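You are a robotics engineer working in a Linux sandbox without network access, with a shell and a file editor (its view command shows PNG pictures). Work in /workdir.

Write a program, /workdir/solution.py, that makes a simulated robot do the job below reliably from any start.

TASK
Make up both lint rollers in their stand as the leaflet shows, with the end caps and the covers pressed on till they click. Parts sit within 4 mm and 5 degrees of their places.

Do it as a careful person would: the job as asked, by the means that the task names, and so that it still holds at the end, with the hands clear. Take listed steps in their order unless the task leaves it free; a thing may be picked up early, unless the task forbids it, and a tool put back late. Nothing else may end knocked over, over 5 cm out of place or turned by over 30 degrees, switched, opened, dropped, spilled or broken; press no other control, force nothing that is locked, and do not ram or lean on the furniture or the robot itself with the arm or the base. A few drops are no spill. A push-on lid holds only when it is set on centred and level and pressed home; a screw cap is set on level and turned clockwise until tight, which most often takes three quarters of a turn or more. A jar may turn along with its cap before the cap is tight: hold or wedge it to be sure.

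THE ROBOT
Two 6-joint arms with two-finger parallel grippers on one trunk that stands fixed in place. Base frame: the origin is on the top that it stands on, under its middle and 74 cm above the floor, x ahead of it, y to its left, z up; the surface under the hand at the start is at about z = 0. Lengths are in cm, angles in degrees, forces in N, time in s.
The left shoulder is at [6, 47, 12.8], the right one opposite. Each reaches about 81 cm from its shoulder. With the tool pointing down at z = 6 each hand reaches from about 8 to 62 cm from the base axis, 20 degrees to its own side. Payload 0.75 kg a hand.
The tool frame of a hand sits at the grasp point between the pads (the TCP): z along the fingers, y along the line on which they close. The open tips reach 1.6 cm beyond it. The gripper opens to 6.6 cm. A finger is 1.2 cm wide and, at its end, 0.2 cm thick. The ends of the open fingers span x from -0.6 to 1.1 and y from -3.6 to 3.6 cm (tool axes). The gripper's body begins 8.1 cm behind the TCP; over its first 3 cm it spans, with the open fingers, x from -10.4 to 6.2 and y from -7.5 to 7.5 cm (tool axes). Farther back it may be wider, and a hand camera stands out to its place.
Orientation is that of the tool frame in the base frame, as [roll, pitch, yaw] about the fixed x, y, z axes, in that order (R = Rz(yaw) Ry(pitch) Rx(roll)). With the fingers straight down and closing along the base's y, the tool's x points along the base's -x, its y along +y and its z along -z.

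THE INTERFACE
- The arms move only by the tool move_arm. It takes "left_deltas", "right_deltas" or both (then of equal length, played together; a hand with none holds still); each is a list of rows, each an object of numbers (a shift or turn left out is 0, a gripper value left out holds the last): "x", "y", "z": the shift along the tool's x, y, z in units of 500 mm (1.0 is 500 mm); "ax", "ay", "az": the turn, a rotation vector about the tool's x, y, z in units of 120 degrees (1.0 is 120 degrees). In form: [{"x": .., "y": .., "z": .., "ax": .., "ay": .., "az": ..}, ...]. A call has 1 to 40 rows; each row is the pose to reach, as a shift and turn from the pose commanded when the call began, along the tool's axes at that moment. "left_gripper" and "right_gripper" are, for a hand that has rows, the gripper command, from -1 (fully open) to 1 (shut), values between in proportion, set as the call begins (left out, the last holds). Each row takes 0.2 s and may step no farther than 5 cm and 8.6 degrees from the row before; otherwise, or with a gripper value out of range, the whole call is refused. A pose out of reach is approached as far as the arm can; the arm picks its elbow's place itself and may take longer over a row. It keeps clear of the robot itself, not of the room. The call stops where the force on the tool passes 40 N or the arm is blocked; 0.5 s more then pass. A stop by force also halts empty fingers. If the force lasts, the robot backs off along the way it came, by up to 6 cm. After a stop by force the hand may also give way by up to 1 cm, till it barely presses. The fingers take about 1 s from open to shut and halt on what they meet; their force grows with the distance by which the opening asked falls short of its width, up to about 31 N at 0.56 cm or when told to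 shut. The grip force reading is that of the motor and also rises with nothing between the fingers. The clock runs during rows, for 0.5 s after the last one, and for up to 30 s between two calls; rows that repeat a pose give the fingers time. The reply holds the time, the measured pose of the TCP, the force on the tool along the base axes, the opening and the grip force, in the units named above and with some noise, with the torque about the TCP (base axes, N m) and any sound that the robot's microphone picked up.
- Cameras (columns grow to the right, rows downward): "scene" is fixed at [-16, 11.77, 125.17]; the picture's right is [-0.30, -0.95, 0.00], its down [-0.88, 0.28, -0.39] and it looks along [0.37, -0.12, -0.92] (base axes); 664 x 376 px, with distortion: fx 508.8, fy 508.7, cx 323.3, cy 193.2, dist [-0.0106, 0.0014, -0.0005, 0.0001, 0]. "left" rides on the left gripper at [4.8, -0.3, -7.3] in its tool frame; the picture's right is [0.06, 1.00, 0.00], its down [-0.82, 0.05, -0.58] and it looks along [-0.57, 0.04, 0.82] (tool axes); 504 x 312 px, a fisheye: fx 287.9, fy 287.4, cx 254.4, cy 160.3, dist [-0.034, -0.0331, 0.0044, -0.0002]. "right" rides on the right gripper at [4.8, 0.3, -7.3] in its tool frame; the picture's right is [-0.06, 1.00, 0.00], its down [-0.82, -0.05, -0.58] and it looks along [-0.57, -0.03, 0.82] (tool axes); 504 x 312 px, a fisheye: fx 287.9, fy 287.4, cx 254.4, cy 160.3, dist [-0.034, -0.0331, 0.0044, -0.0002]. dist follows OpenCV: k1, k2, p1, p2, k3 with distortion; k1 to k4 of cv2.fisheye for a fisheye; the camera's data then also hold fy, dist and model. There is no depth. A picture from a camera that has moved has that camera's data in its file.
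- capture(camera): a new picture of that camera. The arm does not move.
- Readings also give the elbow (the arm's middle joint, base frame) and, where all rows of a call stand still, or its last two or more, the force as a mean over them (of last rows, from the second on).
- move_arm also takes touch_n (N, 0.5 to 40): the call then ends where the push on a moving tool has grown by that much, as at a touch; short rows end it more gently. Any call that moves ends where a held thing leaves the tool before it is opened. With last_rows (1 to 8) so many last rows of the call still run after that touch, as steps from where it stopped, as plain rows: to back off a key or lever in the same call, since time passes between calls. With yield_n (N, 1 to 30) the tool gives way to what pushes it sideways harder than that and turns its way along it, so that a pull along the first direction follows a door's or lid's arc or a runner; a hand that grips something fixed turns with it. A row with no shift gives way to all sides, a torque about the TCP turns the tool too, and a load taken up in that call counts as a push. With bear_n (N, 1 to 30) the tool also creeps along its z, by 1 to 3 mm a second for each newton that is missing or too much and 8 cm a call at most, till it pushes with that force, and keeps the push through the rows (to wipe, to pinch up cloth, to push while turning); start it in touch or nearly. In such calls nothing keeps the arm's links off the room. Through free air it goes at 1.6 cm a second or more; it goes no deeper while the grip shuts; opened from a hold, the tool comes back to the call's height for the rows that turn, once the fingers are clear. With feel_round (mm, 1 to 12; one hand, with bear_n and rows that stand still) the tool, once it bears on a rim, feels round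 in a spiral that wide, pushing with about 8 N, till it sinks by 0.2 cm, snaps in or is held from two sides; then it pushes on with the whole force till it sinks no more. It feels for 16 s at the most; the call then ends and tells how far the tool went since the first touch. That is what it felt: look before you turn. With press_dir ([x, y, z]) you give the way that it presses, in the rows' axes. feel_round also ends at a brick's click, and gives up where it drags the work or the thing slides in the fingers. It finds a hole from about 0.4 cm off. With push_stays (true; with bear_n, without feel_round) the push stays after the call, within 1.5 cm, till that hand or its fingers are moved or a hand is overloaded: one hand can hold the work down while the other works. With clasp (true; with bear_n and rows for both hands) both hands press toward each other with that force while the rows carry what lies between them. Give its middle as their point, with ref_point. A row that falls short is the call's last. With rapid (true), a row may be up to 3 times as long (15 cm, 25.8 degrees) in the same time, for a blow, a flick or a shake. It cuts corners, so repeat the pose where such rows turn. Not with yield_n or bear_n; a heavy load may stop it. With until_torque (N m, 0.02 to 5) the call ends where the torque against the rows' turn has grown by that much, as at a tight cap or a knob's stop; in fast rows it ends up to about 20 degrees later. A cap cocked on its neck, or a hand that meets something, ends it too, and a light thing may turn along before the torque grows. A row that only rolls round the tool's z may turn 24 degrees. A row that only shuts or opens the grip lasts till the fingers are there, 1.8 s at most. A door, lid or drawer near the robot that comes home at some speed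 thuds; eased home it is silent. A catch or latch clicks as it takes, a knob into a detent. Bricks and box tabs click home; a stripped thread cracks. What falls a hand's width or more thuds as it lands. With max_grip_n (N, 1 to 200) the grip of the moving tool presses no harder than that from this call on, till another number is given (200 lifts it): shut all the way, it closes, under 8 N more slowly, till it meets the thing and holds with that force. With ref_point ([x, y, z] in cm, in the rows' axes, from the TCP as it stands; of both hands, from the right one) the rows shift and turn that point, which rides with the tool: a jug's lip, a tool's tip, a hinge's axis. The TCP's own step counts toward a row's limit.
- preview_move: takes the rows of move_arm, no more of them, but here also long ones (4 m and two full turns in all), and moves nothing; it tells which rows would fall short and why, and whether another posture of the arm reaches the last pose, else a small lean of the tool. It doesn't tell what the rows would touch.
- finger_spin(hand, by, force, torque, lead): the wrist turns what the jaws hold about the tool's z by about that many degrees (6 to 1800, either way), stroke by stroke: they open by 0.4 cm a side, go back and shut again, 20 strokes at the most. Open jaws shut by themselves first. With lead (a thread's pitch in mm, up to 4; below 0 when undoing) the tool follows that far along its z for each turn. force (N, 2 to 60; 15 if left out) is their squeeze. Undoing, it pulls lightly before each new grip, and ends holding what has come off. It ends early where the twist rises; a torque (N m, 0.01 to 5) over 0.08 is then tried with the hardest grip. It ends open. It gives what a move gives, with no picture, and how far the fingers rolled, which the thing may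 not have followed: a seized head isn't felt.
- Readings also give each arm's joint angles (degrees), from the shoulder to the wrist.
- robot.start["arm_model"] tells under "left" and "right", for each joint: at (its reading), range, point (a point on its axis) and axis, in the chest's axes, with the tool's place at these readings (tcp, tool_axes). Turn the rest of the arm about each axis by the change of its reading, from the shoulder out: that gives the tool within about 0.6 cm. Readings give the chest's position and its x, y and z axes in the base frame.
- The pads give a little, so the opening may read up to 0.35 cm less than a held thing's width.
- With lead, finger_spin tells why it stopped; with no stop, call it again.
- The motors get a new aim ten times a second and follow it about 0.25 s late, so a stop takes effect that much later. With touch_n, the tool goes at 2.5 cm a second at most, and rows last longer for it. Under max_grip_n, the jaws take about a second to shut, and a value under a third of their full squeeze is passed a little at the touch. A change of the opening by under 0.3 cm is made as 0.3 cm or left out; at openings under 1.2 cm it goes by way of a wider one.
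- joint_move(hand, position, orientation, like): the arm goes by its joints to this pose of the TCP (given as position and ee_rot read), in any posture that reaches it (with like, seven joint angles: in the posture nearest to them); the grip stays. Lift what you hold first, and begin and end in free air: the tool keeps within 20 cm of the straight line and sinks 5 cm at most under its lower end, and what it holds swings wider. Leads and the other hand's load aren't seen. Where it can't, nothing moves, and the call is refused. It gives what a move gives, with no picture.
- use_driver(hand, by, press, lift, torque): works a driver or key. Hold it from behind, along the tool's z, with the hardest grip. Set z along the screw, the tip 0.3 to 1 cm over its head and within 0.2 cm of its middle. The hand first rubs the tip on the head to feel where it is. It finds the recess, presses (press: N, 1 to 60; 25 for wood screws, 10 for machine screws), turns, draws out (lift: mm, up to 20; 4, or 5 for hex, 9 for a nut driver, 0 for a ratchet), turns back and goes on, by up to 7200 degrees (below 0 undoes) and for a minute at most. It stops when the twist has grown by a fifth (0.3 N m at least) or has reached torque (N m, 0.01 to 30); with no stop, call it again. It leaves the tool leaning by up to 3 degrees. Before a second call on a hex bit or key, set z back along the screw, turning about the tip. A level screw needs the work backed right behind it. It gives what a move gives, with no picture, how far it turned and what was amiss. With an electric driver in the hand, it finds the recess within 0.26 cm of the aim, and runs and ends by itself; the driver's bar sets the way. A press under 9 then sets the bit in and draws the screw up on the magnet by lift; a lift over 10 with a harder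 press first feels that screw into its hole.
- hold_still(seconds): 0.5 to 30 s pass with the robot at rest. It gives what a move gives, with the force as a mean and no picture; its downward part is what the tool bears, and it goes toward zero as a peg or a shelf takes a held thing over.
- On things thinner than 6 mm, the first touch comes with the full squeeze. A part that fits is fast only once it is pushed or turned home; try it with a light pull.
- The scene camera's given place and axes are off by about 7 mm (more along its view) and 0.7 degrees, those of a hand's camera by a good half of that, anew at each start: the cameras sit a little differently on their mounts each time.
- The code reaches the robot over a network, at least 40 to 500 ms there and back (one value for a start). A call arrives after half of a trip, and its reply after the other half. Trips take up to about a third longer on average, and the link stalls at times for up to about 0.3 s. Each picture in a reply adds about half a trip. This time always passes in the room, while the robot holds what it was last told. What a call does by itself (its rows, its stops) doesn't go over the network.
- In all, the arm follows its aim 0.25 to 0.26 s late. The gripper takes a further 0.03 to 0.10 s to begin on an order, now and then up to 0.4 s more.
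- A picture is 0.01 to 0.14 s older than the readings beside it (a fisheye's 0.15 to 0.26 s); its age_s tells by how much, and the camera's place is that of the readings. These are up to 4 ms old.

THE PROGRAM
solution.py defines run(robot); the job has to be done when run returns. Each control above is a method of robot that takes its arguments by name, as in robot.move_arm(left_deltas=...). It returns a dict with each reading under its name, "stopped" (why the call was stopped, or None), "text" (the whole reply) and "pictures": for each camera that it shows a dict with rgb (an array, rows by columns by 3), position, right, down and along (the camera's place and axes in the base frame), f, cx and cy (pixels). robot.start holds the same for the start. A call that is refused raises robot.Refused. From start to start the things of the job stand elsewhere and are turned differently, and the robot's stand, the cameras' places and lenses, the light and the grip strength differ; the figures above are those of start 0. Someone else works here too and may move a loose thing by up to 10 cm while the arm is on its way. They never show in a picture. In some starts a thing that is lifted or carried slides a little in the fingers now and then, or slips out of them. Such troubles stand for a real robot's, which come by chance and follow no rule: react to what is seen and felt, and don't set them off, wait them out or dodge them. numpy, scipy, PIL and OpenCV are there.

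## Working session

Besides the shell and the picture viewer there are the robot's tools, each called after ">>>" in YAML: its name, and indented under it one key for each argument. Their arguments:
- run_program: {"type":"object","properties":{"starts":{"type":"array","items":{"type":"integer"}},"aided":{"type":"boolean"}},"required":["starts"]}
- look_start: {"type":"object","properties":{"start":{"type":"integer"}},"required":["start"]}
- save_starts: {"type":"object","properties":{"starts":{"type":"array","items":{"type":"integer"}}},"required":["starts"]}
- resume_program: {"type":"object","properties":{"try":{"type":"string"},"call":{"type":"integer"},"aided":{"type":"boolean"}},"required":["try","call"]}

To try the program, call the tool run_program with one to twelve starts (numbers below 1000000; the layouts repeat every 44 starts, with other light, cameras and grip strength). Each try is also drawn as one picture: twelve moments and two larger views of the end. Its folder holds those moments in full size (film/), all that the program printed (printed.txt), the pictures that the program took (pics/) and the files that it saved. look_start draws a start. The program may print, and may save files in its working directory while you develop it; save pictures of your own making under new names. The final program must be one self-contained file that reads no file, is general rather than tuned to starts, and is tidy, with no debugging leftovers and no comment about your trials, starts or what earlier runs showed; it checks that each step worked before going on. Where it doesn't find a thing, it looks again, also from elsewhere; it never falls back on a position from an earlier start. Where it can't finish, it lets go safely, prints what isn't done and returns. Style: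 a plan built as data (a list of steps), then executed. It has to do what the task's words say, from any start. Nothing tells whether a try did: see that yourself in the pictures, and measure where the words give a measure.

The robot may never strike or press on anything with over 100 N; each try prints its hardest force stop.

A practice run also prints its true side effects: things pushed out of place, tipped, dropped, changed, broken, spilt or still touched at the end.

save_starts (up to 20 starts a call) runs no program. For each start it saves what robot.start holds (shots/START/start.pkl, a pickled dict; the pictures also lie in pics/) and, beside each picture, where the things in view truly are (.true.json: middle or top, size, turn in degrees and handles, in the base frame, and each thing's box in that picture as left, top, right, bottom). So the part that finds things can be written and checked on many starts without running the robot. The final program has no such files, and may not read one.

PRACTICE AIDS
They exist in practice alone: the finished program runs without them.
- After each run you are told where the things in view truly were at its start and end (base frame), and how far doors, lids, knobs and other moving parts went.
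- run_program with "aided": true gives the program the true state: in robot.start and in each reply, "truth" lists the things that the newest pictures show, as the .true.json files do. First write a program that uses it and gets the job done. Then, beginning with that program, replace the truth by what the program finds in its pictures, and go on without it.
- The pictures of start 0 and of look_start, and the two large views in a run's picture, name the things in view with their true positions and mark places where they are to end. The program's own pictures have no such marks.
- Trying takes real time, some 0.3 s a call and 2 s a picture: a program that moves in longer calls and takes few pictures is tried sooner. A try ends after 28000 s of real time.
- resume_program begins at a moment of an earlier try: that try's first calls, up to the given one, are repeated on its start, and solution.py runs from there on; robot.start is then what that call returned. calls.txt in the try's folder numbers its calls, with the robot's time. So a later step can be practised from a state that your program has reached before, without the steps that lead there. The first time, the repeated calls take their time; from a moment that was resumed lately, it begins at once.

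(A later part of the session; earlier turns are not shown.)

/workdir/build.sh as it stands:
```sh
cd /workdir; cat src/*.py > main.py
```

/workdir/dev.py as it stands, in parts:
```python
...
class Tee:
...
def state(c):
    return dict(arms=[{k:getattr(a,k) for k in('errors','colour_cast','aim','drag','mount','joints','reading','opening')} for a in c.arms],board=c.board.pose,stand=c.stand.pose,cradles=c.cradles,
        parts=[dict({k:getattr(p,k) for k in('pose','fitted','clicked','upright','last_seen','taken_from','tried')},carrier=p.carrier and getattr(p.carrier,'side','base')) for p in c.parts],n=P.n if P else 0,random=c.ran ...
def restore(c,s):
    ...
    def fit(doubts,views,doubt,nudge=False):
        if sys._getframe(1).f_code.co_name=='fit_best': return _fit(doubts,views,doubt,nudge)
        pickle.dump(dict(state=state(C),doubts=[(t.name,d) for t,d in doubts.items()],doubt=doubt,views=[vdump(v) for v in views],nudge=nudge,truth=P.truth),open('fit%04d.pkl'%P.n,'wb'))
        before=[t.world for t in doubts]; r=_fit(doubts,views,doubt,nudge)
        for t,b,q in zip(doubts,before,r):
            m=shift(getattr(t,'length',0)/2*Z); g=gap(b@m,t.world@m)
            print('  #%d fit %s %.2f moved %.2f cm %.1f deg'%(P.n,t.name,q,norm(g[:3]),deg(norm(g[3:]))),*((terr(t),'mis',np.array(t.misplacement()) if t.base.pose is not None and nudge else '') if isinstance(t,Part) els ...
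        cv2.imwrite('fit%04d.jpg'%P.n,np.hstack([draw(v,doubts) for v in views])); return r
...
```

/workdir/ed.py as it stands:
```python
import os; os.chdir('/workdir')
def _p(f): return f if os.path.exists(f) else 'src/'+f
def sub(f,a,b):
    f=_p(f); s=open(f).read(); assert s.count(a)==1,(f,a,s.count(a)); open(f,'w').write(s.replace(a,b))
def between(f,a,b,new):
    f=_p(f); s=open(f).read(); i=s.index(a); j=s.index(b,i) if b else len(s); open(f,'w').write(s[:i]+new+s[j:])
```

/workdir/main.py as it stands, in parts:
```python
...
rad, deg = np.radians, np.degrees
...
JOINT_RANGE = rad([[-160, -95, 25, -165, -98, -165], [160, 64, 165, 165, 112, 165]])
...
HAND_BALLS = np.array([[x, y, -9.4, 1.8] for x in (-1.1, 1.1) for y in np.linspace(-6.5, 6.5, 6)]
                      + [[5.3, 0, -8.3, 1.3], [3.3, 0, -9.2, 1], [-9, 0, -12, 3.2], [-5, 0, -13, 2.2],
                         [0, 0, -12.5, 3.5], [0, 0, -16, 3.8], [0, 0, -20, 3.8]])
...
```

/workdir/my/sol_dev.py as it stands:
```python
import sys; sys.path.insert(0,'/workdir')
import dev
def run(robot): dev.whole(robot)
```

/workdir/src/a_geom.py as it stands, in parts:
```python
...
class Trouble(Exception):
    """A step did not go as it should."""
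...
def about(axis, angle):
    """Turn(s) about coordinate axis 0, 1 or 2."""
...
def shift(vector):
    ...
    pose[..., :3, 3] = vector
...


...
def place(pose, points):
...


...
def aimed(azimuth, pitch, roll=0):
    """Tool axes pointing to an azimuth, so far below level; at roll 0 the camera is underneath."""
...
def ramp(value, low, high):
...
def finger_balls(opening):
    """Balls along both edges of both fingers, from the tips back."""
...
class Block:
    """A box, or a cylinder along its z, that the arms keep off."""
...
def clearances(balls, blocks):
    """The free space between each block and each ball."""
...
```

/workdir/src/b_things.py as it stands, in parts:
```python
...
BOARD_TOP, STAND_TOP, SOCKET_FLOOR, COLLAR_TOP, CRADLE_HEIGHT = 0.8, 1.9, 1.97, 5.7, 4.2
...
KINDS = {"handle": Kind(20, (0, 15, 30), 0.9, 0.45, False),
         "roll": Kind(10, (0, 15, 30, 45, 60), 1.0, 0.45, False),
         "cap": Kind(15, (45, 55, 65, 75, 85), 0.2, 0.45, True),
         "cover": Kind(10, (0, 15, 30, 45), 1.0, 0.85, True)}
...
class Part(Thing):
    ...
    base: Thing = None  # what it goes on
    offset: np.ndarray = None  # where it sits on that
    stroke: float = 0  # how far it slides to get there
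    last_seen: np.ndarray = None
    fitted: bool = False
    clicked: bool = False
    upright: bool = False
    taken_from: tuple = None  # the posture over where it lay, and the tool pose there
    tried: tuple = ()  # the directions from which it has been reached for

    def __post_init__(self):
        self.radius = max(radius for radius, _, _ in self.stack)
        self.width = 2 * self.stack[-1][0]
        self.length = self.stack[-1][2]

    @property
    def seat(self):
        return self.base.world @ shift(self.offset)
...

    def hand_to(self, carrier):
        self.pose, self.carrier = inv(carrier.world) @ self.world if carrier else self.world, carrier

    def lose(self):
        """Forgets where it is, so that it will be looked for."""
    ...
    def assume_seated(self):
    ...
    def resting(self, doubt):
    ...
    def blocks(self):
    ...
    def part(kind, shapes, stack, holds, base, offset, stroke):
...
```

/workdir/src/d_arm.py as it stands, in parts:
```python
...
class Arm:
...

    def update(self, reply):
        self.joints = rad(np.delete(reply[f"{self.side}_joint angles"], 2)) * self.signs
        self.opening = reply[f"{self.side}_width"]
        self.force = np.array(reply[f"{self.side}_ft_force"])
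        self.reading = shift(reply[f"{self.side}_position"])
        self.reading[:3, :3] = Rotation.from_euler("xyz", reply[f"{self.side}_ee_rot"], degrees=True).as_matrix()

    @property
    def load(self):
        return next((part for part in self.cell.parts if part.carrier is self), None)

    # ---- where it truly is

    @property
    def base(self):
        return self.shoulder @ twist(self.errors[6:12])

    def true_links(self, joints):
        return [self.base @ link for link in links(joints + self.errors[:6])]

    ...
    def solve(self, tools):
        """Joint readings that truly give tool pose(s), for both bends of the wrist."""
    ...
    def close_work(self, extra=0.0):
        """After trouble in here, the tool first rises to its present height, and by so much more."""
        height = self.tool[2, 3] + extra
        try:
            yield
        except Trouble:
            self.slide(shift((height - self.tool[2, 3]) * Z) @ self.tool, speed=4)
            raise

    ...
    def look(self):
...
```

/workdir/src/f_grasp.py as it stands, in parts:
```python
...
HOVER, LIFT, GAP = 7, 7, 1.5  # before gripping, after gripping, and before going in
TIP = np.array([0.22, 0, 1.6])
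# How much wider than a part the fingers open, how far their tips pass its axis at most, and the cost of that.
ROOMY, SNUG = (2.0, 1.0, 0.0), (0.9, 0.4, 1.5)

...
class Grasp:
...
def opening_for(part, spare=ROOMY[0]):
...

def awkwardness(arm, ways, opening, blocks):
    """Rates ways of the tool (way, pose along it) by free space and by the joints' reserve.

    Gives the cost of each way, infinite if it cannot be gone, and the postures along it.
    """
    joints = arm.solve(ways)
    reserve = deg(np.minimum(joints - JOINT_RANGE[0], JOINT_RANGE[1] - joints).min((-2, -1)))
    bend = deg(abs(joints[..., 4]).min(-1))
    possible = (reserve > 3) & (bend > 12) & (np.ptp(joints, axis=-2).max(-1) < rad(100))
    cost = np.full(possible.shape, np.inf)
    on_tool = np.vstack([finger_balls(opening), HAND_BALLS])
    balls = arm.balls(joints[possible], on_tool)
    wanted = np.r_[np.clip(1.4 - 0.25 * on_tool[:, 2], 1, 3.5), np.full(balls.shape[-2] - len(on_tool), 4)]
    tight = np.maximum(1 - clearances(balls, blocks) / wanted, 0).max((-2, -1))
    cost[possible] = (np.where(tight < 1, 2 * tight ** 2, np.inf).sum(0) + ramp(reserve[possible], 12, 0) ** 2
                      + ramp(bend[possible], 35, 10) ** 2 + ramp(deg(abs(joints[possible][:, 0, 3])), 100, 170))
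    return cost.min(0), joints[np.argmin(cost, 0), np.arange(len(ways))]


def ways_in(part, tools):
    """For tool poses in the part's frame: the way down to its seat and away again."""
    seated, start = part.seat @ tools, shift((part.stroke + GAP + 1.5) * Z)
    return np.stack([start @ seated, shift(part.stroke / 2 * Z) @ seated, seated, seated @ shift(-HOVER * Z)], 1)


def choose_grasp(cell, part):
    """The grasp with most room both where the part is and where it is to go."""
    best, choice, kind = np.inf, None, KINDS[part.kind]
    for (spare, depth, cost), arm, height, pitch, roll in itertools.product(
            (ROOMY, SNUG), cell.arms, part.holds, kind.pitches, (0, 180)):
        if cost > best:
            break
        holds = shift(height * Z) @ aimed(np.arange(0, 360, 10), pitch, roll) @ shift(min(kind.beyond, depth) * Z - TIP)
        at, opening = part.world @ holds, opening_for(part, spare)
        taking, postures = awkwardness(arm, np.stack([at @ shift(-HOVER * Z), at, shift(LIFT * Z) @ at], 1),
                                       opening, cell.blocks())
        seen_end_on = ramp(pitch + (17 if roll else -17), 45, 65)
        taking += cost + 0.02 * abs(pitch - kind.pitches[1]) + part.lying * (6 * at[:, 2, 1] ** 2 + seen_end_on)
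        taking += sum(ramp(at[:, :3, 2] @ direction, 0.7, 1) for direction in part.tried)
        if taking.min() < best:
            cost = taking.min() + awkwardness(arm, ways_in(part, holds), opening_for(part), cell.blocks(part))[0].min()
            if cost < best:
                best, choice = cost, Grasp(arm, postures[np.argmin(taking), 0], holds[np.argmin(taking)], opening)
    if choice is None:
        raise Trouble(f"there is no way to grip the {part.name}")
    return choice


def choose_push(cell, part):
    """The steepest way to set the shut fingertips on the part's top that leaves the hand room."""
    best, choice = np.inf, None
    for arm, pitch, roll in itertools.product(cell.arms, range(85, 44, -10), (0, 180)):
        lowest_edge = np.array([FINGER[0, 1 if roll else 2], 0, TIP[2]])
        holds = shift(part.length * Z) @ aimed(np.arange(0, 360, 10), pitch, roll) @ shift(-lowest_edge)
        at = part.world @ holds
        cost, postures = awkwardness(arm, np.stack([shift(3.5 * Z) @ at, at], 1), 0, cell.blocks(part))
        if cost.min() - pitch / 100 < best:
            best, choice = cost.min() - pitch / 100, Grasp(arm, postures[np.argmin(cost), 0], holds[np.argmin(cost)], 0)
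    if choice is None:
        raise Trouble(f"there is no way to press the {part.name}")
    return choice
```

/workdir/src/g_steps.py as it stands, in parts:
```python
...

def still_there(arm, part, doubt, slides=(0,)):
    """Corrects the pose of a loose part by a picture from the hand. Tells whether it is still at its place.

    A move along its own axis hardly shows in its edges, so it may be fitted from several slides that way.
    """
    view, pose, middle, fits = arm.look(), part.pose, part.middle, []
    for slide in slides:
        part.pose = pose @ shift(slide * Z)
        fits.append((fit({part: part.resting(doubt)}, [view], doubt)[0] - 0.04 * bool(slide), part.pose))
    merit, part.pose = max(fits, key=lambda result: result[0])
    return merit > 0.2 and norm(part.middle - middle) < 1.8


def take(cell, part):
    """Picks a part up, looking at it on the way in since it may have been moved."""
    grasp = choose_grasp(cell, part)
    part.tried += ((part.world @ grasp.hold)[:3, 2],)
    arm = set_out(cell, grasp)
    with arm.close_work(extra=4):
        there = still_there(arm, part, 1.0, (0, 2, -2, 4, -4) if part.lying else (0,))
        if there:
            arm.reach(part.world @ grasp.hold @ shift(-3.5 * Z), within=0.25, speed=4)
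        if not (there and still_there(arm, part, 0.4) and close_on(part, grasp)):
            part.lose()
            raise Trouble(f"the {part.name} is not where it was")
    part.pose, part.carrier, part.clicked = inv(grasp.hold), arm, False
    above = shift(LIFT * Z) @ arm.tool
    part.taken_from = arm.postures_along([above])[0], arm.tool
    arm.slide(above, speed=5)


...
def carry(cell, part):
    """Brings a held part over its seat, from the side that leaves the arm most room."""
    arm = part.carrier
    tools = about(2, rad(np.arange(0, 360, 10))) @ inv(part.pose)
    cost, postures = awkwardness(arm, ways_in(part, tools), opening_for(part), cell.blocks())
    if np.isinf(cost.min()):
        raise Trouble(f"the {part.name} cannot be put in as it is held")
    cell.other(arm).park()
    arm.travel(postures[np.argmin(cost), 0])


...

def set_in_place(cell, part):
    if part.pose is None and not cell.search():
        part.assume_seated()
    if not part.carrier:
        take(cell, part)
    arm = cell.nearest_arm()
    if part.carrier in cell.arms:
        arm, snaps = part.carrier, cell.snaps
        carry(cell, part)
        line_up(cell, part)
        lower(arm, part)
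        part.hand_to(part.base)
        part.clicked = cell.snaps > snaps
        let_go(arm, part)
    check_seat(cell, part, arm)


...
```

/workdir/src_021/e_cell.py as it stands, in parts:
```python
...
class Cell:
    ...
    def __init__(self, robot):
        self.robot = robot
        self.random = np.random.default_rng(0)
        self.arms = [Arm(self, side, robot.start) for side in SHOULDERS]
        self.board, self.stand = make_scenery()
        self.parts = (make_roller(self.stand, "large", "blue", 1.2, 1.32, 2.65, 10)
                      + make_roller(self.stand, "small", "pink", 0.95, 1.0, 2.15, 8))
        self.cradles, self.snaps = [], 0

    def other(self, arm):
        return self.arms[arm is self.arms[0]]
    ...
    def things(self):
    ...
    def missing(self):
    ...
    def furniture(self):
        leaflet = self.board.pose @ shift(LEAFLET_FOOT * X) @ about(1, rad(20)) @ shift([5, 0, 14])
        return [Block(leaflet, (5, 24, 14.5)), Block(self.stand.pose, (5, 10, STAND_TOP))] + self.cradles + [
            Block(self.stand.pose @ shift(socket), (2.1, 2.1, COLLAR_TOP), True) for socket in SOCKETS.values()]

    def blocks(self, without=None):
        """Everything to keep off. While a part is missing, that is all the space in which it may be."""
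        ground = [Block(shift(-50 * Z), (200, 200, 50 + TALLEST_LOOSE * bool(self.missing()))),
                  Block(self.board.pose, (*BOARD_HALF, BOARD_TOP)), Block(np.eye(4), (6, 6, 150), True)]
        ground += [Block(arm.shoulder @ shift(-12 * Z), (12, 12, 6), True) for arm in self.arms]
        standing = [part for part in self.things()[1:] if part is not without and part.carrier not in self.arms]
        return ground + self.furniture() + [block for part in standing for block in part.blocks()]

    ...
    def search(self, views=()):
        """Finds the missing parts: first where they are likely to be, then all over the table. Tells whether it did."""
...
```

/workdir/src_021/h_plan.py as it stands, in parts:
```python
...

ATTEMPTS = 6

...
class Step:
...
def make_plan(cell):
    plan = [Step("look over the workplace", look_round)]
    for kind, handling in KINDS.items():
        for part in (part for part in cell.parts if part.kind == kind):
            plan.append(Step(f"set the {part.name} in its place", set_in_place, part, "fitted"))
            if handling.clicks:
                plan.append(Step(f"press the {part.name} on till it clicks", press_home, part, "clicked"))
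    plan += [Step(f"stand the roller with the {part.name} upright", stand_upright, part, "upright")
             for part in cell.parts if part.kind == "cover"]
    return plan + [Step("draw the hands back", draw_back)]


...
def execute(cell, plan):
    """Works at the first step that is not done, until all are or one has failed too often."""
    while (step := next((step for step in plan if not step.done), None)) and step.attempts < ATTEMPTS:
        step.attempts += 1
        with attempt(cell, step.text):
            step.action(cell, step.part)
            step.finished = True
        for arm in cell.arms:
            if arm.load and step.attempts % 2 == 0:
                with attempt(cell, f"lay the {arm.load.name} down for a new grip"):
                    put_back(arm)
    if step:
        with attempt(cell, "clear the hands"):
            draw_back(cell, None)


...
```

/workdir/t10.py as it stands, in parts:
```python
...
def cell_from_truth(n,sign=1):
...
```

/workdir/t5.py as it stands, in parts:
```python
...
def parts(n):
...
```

```bash
cd /workdir && python3 - <<'E'
from ed import *
between('g_steps.py','def still_there(','def take(cell, part):','''def still_there(arm, part, slides=()):
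    """Corrects the pose of a loose part by a picture from the hand. Tells whether it is still at its place.

    A move along its own axis hardly shows in its edges, so it may also be sought at some slides that way.
    """
    view, pose, middle, fits = arm.look(), part.pose, part.middle, []
    for slide, doubt, handicap in [(0, 0.4, 0)] + [(slide, 1.0, 0.04) for slide in slides]:
        part.pose = pose @ shift(slide * Z)
        fits.append((fit({part: part.resting(doubt)}, [view], doubt)[0] - handicap, part.pose))
    merit, part.pose = max(fits, key=lambda result: result[0])
    return merit > 0.2 and norm(part.middle - middle) < 1.8


''')
sub('g_steps.py','still_there(arm, part, 1.0, (0,','still_there(arm, part, (0,')
sub('g_steps.py','still_there(arm, part, 0.4)','still_there(arm, part)')
sub('g_steps.py','    part.tried += ((part.world @ grasp.hold)[:3, 2],)\n','')
sub('b_things.py','    tried: tuple = ()  # the directions from which it has been reached for\n','')
sub('g_steps.py','''    if part.pose is None and not cell.search():
        part.assume_seated()
''','''    if part.pose is not None and not part.carrier:
        for other in cell.things()[1:]:
            if other.may_roll and norm(other.middle - part.middle) < 25:
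                other.lose()
    if cell.missing() and not cell.search() and part.pose is None:
        part.assume_seated()
''')
sub('g_steps.py','def set_in_place(cell, part):\n','def set_in_place(cell, part):\n    """Takes a part and puts it on its seat. What may have rolled near it is first looked for afresh."""\n')
sub('b_things.py','''    def hand_to(self, carrier):''','''    @property
    def may_roll(self):
        return self.lying and self.kind != "handle"

    def hand_to(self, carrier):''')
sub('d_arm.py','''        """After trouble in here, the tool first rises to its present height, and by so much more."""''','''        """Trouble in here is noted with its place; the tool then rises to its present height, and so much more."""''')
sub('d_arm.py','''        except Trouble:
            self.slide(shift((height''','''        except Trouble:
            self.cell.setbacks.append(self.tool)
            self.slide(shift((height''')
sub('e_cell.py','''        self.cradles, self.snaps = [], 0
''','''        self.cradles, self.snaps = [], 0
        self.setbacks = []  # tool poses at which the present step went wrong
''')
sub('e_cell.py','Block(self.stand.pose, (5, 10, STAND_TOP))] + self.cradles + [','Block(self.stand.pose, (5, 10, STAND_TOP))] + [')
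sub('e_cell.py','return ground + self.furniture() + [','return ground + self.furniture() + self.cradles + [')
sub('h_plan.py','ATTEMPTS = 6','ATTEMPTS = 10')
sub('h_plan.py','''            step.finished = True
''','''            step.finished = True
            cell.setbacks.clear()
''')
between('f_grasp.py','def awkwardness(','def ways_in(','''def awkwardness(arm, ways, opening, blocks):
    """Rates ways of the tool (way, pose along it) by free space, by the joints' reserve and by earlier setbacks.

    Gives the cost of each way, infinite if it cannot be gone, and the postures along it.
    """
    joints = arm.solve(ways)
    reserve = deg(np.minimum(joints - JOINT_RANGE[0], JOINT_RANGE[1] - joints).min((-2, -1)))
    bend = deg(abs(joints[..., 4]).min(-1))
    possible = (reserve > 3) & (bend > 12) & (np.ptp(joints, axis=-2).max(-1) < rad(100))
    cost = np.full(possible.shape, np.inf)
    on_tool = np.vstack([finger_balls(opening), HAND_BALLS])
    balls = arm.balls(joints[possible], on_tool)
    wanted = np.r_[np.clip(1.4 - 0.25 * on_tool[:, 2], 1, 3.5), np.full(balls.shape[-2] - len(on_tool), 4)]
    tight = np.maximum(1 - clearances(balls, blocks) / wanted, 0).max((-2, -1))
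    cost[possible] = (np.where(tight < 1, 2 * tight ** 2 + 8 * ramp(tight, 0.7, 1) ** 2, np.inf).sum(0)
                      + ramp(reserve[possible], 12, 0) ** 2 + ramp(bend[possible], 35, 10) ** 2
                      + ramp(deg(abs(joints[possible][:, 0, 3])), 100, 170))
    for tool in arm.cell.setbacks:
        cost += ramp(ways[:, 1, :3, 2] @ tool[:3, 2], 0.7, 1) * (norm(ways[:, 1, :3, 3] - tool[:3, 3], axis=1) < 12)
    return cost.min(0), joints[np.argmin(cost, 0), np.arange(len(ways))]


''')
between('f_grasp.py','def choose_grasp(','def choose_push(','''def cost_of_putting_in(arm, part, holds):
    """How awkward the best way to its seat is for a part held so, or turned a little between the pads."""
    straight, *turned = (awkwardness(arm, ways_in(part, holds @ about(1, rad(turn))), opening_for(part),
                                     arm.cell.blocks(part))[0].min() for turn in (0, -8, 8))
    return straight + np.minimum(turned, 4).mean() / 2


def choose_grasp(cell, part):
    """The grasp with most room both where the part is and where it is to go."""
    best, choice, kind = np.inf, None, KINDS[part.kind]
    for (spare, depth, cost), arm, height, pitch, roll in itertools.product(
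            (ROOMY, SNUG), cell.arms, part.holds, kind.pitches, (0, 180)):
        if cost > best:
            break
        holds = shift(height * Z) @ aimed(ALL_ROUND, pitch, roll) @ shift(min(kind.beyond, depth) * Z - TIP)
        at, opening = part.world @ holds, opening_for(part, spare)
        taking, postures = awkwardness(arm, np.stack([at @ shift(-HOVER * Z), at, shift(LIFT * Z) @ at], 1),
                                       opening, cell.blocks())
        seen_end_on = ramp(pitch + (17 if roll else -17), 45, 65)
        taking += cost + 0.02 * abs(pitch - kind.pitches[1]) + part.lying * (6 * at[:, 2, 1] ** 2 + seen_end_on)
        if taking.min() < best and (cost := taking.min() + cost_of_putting_in(arm, part, holds)) < best:
            best, choice = cost, Grasp(arm, postures[np.argmin(taking), 0], holds[np.argmin(taking)], opening)
    if choice is None:
        raise Trouble(f"there is no way to grip the {part.name}")
    return choice


''')
sub('f_grasp.py','aimed(np.arange(0, 360, 10), pitch, roll) @ shift(-lowest_edge)','aimed(ALL_ROUND, pitch, roll) @ shift(-lowest_edge)')
sub('f_grasp.py','TIP = np.array([0.22, 0, 1.6])\n','TIP = np.array([0.22, 0, 1.6])\nALL_ROUND = np.arange(0, 360, 5)\n')
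sub('g_steps.py','about(2, rad(np.arange(0, 360, 10)))','about(2, rad(ALL_ROUND))')
sub('dev.py',"'taken_from','tried')","'taken_from')")
E
sh build.sh
cat > t31.py <<'E'
from t10 import *
def rate(a,way,joints,opening,blocks):
    on=np.vstack([finger_balls(opening),HAND_BALLS]); b=a.balls(joints,on); wanted=np.r_[np.clip(1.4-0.25*on[:,2],1,3.5),np.full(b.shape[-2]-len(on),4)]
    cl=clearances(b,blocks); r=cl/wanted; i=np.unravel_index(r.argmin(),r.shape); return r.min(),'cl %.2f blk %d ball %d'%(cl[i],i[0],i[2])
T0=time.time()
for n in range(int(sys.argv[1]),44,2):
    c,T=cell_from_truth(n,1); out=[]
    for kind in KINDS:
        for p in c.parts:
            if p.kind!=kind: continue
            if p.pose[1,3]<100:
              try:
                g=choose_grasp(c,p); a,h=g.arm,g.hold; at=p.pose@h
                W=np.stack([at@shift(-HOVER*Z),at,shift(LIFT*Z)@at])[None]; k1,q=awkwardness(a,W,g.opening,c.blocks()); r1=rate(a,W[0],q[0],g.opening,c.blocks())
                W=ways_in(p,about(2,rad(ALL_ROUND))@h); k2,q=awkwardness(a,W,opening_for(p),c.blocks(p)); j=k2.argmin(); r2=rate(a,W[j],q[j],opening_for(p),c.blocks(p))
                tot=cost_of_putting_in(a,p,about(2,rad(ALL_ROUND))@h)
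                if k1[0]>2 or tot>1.8 or r1[0]<.2 or r2[0]<.3 or (p.lying and abs(at[2,1])>.4): print(n,p.name,a.side,'pitch %.0f'%-deg(np.arcsin(h[2,2])),'tilt %.2f open %.1f'%(at[2,1],g.opening),'take %.1f'%k1[0],r1[1],'| put %.1f/%.1f'%(k2[j],tot),r2[1],flush=True)
              except Trouble: print(n,'NO',p.name)
            p.pose=p.seat; p.fitted=True
print(time.time()-T0)
E
python3 t31.py 0 > my/o0.txt & python3 t31.py 1 > my/o1.txt; wait; cat my/o0.txt my/o1.txt | sort -n
```

```text
0 small handle left pitch 15 tilt -0.00 open 4.0 take 0.2 cl 1.22 blk 12 ball 12 | put 1.3/2.3 cl 1.01 blk 15 ball 37
1 small handle left pitch 15 tilt -0.00 open 4.0 take 0.2 cl 1.22 blk 12 ball 12 | put 1.3/2.3 cl 1.01 blk 15 ball 37
2 large cover right pitch 15 tilt -0.09 open 6.6 take 0.2 cl 0.93 blk 19 ball 11 | put 3.2/5.0 cl 0.69 blk 21 ball 27
3 small handle left pitch 15 tilt -0.00 open 4.0 take 0.9 cl 0.48 blk 12 ball 9 | put 1.1/2.2 cl 1.01 blk 15 ball 37
4 small cap right pitch 55 tilt 0.00 open 4.6 take 2.2 cl 0.26 blk 1 ball 0 | put 0.0/0.0 cl 0.92 blk 23 ball 0
4 small handle right pitch 15 tilt 0.57 open 4.0 take 1.3 cl 1.78 blk 15 ball 44 | put 0.0/0.0 cl 4.65 blk 16 ball 44
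5 small cap right pitch 75 tilt 0.00 open 4.6 take 2.2 cl 0.90 blk 18 ball 20 | put 0.0/0.0 cl 1.03 blk 23 ball 0
5 small handle left pitch 15 tilt -0.00 open 4.0 take 0.2 cl 1.22 blk 12 ball 12 | put 1.3/2.3 cl 1.01 blk 15 ball 37
6 large cover right pitch -0 tilt -0.09 open 6.6 take 0.3 cl 0.96 blk 19 ball 8 | put 2.7/4.3 cl 0.83 blk 21 ball 25
6 small handle left pitch 15 tilt -0.00 open 4.0 take 0.2 cl 1.22 blk 12 ball 12 | put 1.3/2.3 cl 1.01 blk 15 ball 37
7 large cover left pitch 30 tilt 0.26 open 6.6 take 4.2 cl 1.09 blk 24 ball 57 | put 0.2/0.3 cl 2.58 blk 17 ball 44
8 small handle right pitch 15 tilt 0.57 open 4.0 take 1.3 cl 1.78 blk 15 ball 44 | put 0.0/0.0 cl 6.22 blk 16 ball 43
10 large cover right pitch 45 tilt 0.09 open 6.6 take 1.0 cl 1.78 blk 1 ball 46 | put 1.1/2.8 cl 1.16 blk 22 ball 27
11 large cover right pitch 15 tilt 0.00 open 6.6 take 0.2 cl 0.93 blk 19 ball 10 | put 2.2/3.2 cl 0.79 blk 21 ball 20
11 small handle left pitch 15 tilt -0.00 open 4.0 take 0.2 cl 1.22 blk 12 ball 12 | put 1.3/2.3 cl 1.01 blk 15 ball 37
12 large cover left pitch 15 tilt -0.42 open 5.9 take 1.4 cl 0.42 blk 19 ball 1 | put 0.0/0.0 cl 1.44 blk 16 ball 11
12 small handle left pitch 15 tilt -0.00 open 4.0 take 0.2 cl 1.22 blk 12 ball 12 | put 1.3/2.3 cl 1.01 blk 15 ball 37
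13 large cover left pitch 45 tilt 0.50 open 5.9 take 2.9 cl 0.48 blk 19 ball 6 | put 0.2/0.4 cl 2.33 blk 17 ball 44
14 large cover right pitch 15 tilt -0.09 open 6.6 take 0.3 cl 0.93 blk 19 ball 10 | put 2.2/3.2 cl 0.79 blk 21 ball 20
14 small handle left pitch 15 tilt -0.00 open 4.0 take 0.2 cl 1.22 blk 12 ball 12 | put 1.3/2.3 cl 1.01 blk 15 ball 37
15 large cover right pitch 30 tilt 0.26 open 5.9 take 5.6 cl 0.14 blk 5 ball 2 | put 2.1/3.3 cl 0.93 blk 22 ball 34
16 large cover right pitch 15 tilt 0.00 open 6.6 take 0.2 cl 0.93 blk 19 ball 11 | put 2.2/3.2 cl 0.79 blk 21 ball 20
16 small handle left pitch 15 tilt -0.00 open 4.0 take 0.2 cl 1.22 blk 12 ball 12 | put 1.3/2.3 cl 1.01 blk 15 ball 37
19 small handle left pitch 15 tilt -0.00 open 4.0 take 0.2 cl 1.22 blk 12 ball 12 | put 1.3/2.3 cl 1.01 blk 15 ball 37
20 large cover right pitch 30 tilt -0.00 open 6.6 take 0.4 cl 0.91 blk 19 ball 8 | put 1.6/2.3 cl 1.22 blk 22 ball 27
20 small handle left pitch 15 tilt -0.00 open 4.0 take 0.2 cl 1.22 blk 12 ball 12 | put 1.3/2.3 cl 1.01 blk 15 ball 37
21 large cover right pitch 15 tilt 0.00 open 6.6 take 0.2 cl 0.93 blk 19 ball 10 | put 2.2/3.2 cl 0.79 blk 21 ball 20
21 small handle left pitch 15 tilt -0.00 open 4.0 take 0.2 cl 1.22 blk 12 ball 12 | put 1.3/2.3 cl 1.01 blk 15 ball 37
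22 small handle right pitch 15 tilt 0.57 open 4.0 take 1.3 cl 1.78 blk 15 ball 44 | put 0.0/0.0 cl 9.83 blk 4 ball 58
23 large cover right pitch 15 tilt 0.09 open 6.6 take 0.2 cl 0.93 blk 19 ball 9 | put 2.2/3.3 cl 0.79 blk 21 ball 23
23 small handle left pitch 15 tilt -0.00 open 4.0 take 0.2 cl 1.22 blk 12 ball 12 | put 1.3/2.3 cl 1.01 blk 15 ball 37
24 large cap left pitch 55 tilt 0.00 open 5.6 take 2.2 cl 0.27 blk 1 ball 3 | put 0.0/0.0 cl 0.92 blk 16 ball 2
25 large cap left pitch 75 tilt 0.00 open 5.6 take 2.2 cl 0.73 blk 19 ball 23 | put 0.3/1.3 cl 1.02 blk 16 ball 2
25 small handle left pitch -0 tilt -0.00 open 4.0 take 0.6 cl 0.69 blk 12 ball 9 | put 2.9/4.7 cl 0.89 blk 15 ball 37
26 small handle left pitch 15 tilt -0.00 open 4.0 take 0.2 cl 1.22 blk 12 ball 12 | put 1.3/2.3 cl 1.01 blk 15 ball 37
27 large cover right pitch 15 tilt -0.09 open 6.6 take 0.7 cl 0.93 blk 19 ball 8 | put 2.2/3.3 cl 0.79 blk 21 ball 23
27 small handle left pitch 15 tilt -0.00 open 4.0 take 0.2 cl 1.22 blk 12 ball 12 | put 1.3/2.3 cl 1.01 blk 15 ball 37
28 small handle left pitch 15 tilt 0.00 open 4.0 take 0.2 cl 1.36 blk 12 ball 14 | put 1.4/2.4 cl 1.12 blk 15 ball 38
29 large cover right pitch -0 tilt -0.09 open 6.6 take 0.2 cl 0.96 blk 19 ball 9 | put 2.4/3.6 cl 0.83 blk 21 ball 27
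29 small handle left pitch 15 tilt -0.00 open 4.0 take 0.2 cl 1.22 blk 12 ball 12 | put 1.3/2.3 cl 1.01 blk 15 ball 37
30 large cover right pitch 30 tilt -0.09 open 6.6 take 0.3 cl 0.91 blk 19 ball 10 | put 1.7/2.5 cl 1.04 blk 21 ball 20
30 small handle left pitch 15 tilt -0.00 open 4.0 take 0.2 cl 1.22 blk 12 ball 12 | put 1.3/2.4 cl 1.01 blk 15 ball 37
31 small handle left pitch 15 tilt -0.00 open 4.0 take 0.2 cl 1.22 blk 12 ball 12 | put 1.5/2.8 cl 1.01 blk 15 ball 37
32 small handle left pitch 15 tilt -0.00 open 4.0 take 0.2 cl 1.22 blk 12 ball 12 | put 1.3/2.3 cl 1.01 blk 15 ball 37
33 small handle left pitch 15 tilt -0.00 open 4.0 take 0.2 cl 1.22 blk 12 ball 12 | put 1.3/2.4 cl 1.01 blk 15 ball 37
34 large cover right pitch 15 tilt 0.00 open 6.6 take 0.3 cl 0.93 blk 19 ball 11 | put 2.2/3.2 cl 0.79 blk 21 ball 20
34 small handle left pitch 15 tilt -0.00 open 4.0 take 0.2 cl 1.22 blk 12 ball 12 | put 1.4/2.5 cl 1.01 blk 15 ball 37
35 large cap left pitch 45 tilt 0.00 open 5.6 take 3.7 cl 0.20 blk 1 ball 2 | put 0.1/0.1 cl 0.88 blk 16 ball 2
35 large cover right pitch 15 tilt 0.00 open 6.6 take 0.3 cl 0.93 blk 19 ball 11 | put 2.2/3.2 cl 0.79 blk 21 ball 20
35 small handle left pitch 15 tilt -0.00 open 4.0 take 0.2 cl 1.22 blk 12 ball 12 | put 1.3/2.3 cl 1.01 blk 15 ball 37
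36 small handle left pitch 15 tilt -0.00 open 4.0 take 0.2 cl 1.22 blk 12 ball 12 | put 1.3/2.3 cl 1.01 blk 15 ball 37
37 large cover right pitch 15 tilt -0.17 open 6.6 take 0.3 cl 0.93 blk 19 ball 11 | put 2.2/3.2 cl 0.79 blk 21 ball 20
37 small handle left pitch 15 tilt -0.00 open 4.0 take 0.2 cl 1.22 blk 12 ball 12 | put 1.3/2.3 cl 1.01 blk 15 ball 37
38 large cover right pitch -0 tilt 0.17 open 6.6 take 0.5 cl 2.31 blk 21 ball 44 | put 2.9/4.6 cl 0.83 blk 21 ball 26
38 small handle left pitch 15 tilt -0.00 open 4.0 take 0.2 cl 1.22 blk 12 ball 12 | put 1.3/2.3 cl 1.01 blk 15 ball 37
39 large cap left pitch 45 tilt 0.00 open 4.5 take 6.2 cl 0.20 blk 1 ball 2 | put 0.1/0.1 cl 0.88 blk 16 ball 2
39 large cover right pitch 30 tilt 0.09 open 6.6 take 0.5 cl 0.91 blk 19 ball 11 | put 1.7/2.5 cl 1.04 blk 21 ball 20
39 small handle left pitch 15 tilt -0.00 open 4.0 take 0.2 cl 1.22 blk 12 ball 12 | put 1.3/2.3 cl 1.01 blk 15 ball 37
40 small handle left pitch 15 tilt -0.00 open 4.0 take 0.2 cl 1.22 blk 12 ball 12 | put 1.3/2.4 cl 1.01 blk 15 ball 37
41 small handle left pitch 15 tilt -0.00 open 4.0 take 0.2 cl 1.22 blk 12 ball 12 | put 1.3/2.3 cl 1.01 blk 15 ball 37
42 small handle right pitch 15 tilt 0.57 open 4.0 take 1.3 cl 1.78 blk 15 ball 44 | put 0.0/0.0 cl 9.83 blk 4 ball 58
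43 small cap right pitch 45 tilt -0.33 open 3.5 take 5.7 cl 0.22 blk 0 ball 0 | put 0.1/0.1 cl 0.88 blk 23 ball 1
43 small handle left pitch 15 tilt -0.00 open 4.0 take 0.2 cl 1.22 blk 12 ball 12 | put 1.3/2.3 cl 1.01 blk 15 ball 37
77.09819769859314
79.2870774269104
```

```bash
cd /workdir && python3 - <<'E'
from ed import *
sub('h_plan.py','''    plan = [Step("look over the workplace", look_round)]
    for kind, handling in KINDS.items():
        for part in (part for part in cell.parts if part.kind == kind):
''','''    """The leaflet's steps. In each, the roller farther from the side where those parts are kept comes first."""
    plan = [Step("look over the workplace", look_round)]
    for kind, handling in KINDS.items():
        pair = [part for part in cell.parts if part.kind == kind]
        for part in reversed(pair) if kind == "handle" else pair:
''')
sub('t31.py','        for p in c.parts:','        for p in c.parts[::-1 if kind=="handle" else 1]:')
E
sh build.sh; python3 t31.py 0 > my/o0.txt & python3 t31.py 1 > my/o1.txt; wait; cat my/o0.txt my/o1.txt | sort -n | grep -v "cover\|cap"; cp my/sol_dev.py solution.py; python3 - <<'E'
import cv2
im=cv2.imread('/workdir/runs/024_start69/film.png'); print(im.shape)
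E
ls runs/023_start69/pics | head -3; ls runs/023_start69/film
```

```text
60.93358373641968
63.28009653091431
(1000, 1280, 3)
000_left.json
000_left.png
000_right.json
00_0s.png
01_40s.png
02_87s.png
03_125s.png
04_204s.png
05_314s.png
06_481s.png
07_628s.png
08_773s.png
09_905s.png
10_1120s.png
11_1322s.png
```

```bash
cd /workdir && ls my | grep -i -E "leaf" ; python3 - <<'E'
import cv2,glob,numpy as np,json
best=[]
for f in sorted(glob.glob('runs/023_start63/pics/*_left.png')+glob.glob('runs/023_start63/pics/*_right.png')):
    j=json.load(open(f[:-3]+'json')); p=np.array(j['position']); d=np.array([58,-1,14])-p
    best.append((np.linalg.norm(d)/max(d@j['along']/np.linalg.norm(d),.01)**6,f))
best.sort(); print(best[:3])
cv2.imwrite('my/a.png',np.vstack([cv2.resize(cv2.imread(f),None,fx=2,fy=2,interpolation=cv2.INTER_CUBIC) for _,f in best[:2]]))
E
```

```text
[(np.float64(51.851616243696526), 'runs/023_start63/pics/490_left.png'), (np.float64(51.89801767935443), 'runs/023_start63/pics/595_left.png'), (np.float64(52.483304997849956), 'runs/023_start63/pics/475_left.png')]
```

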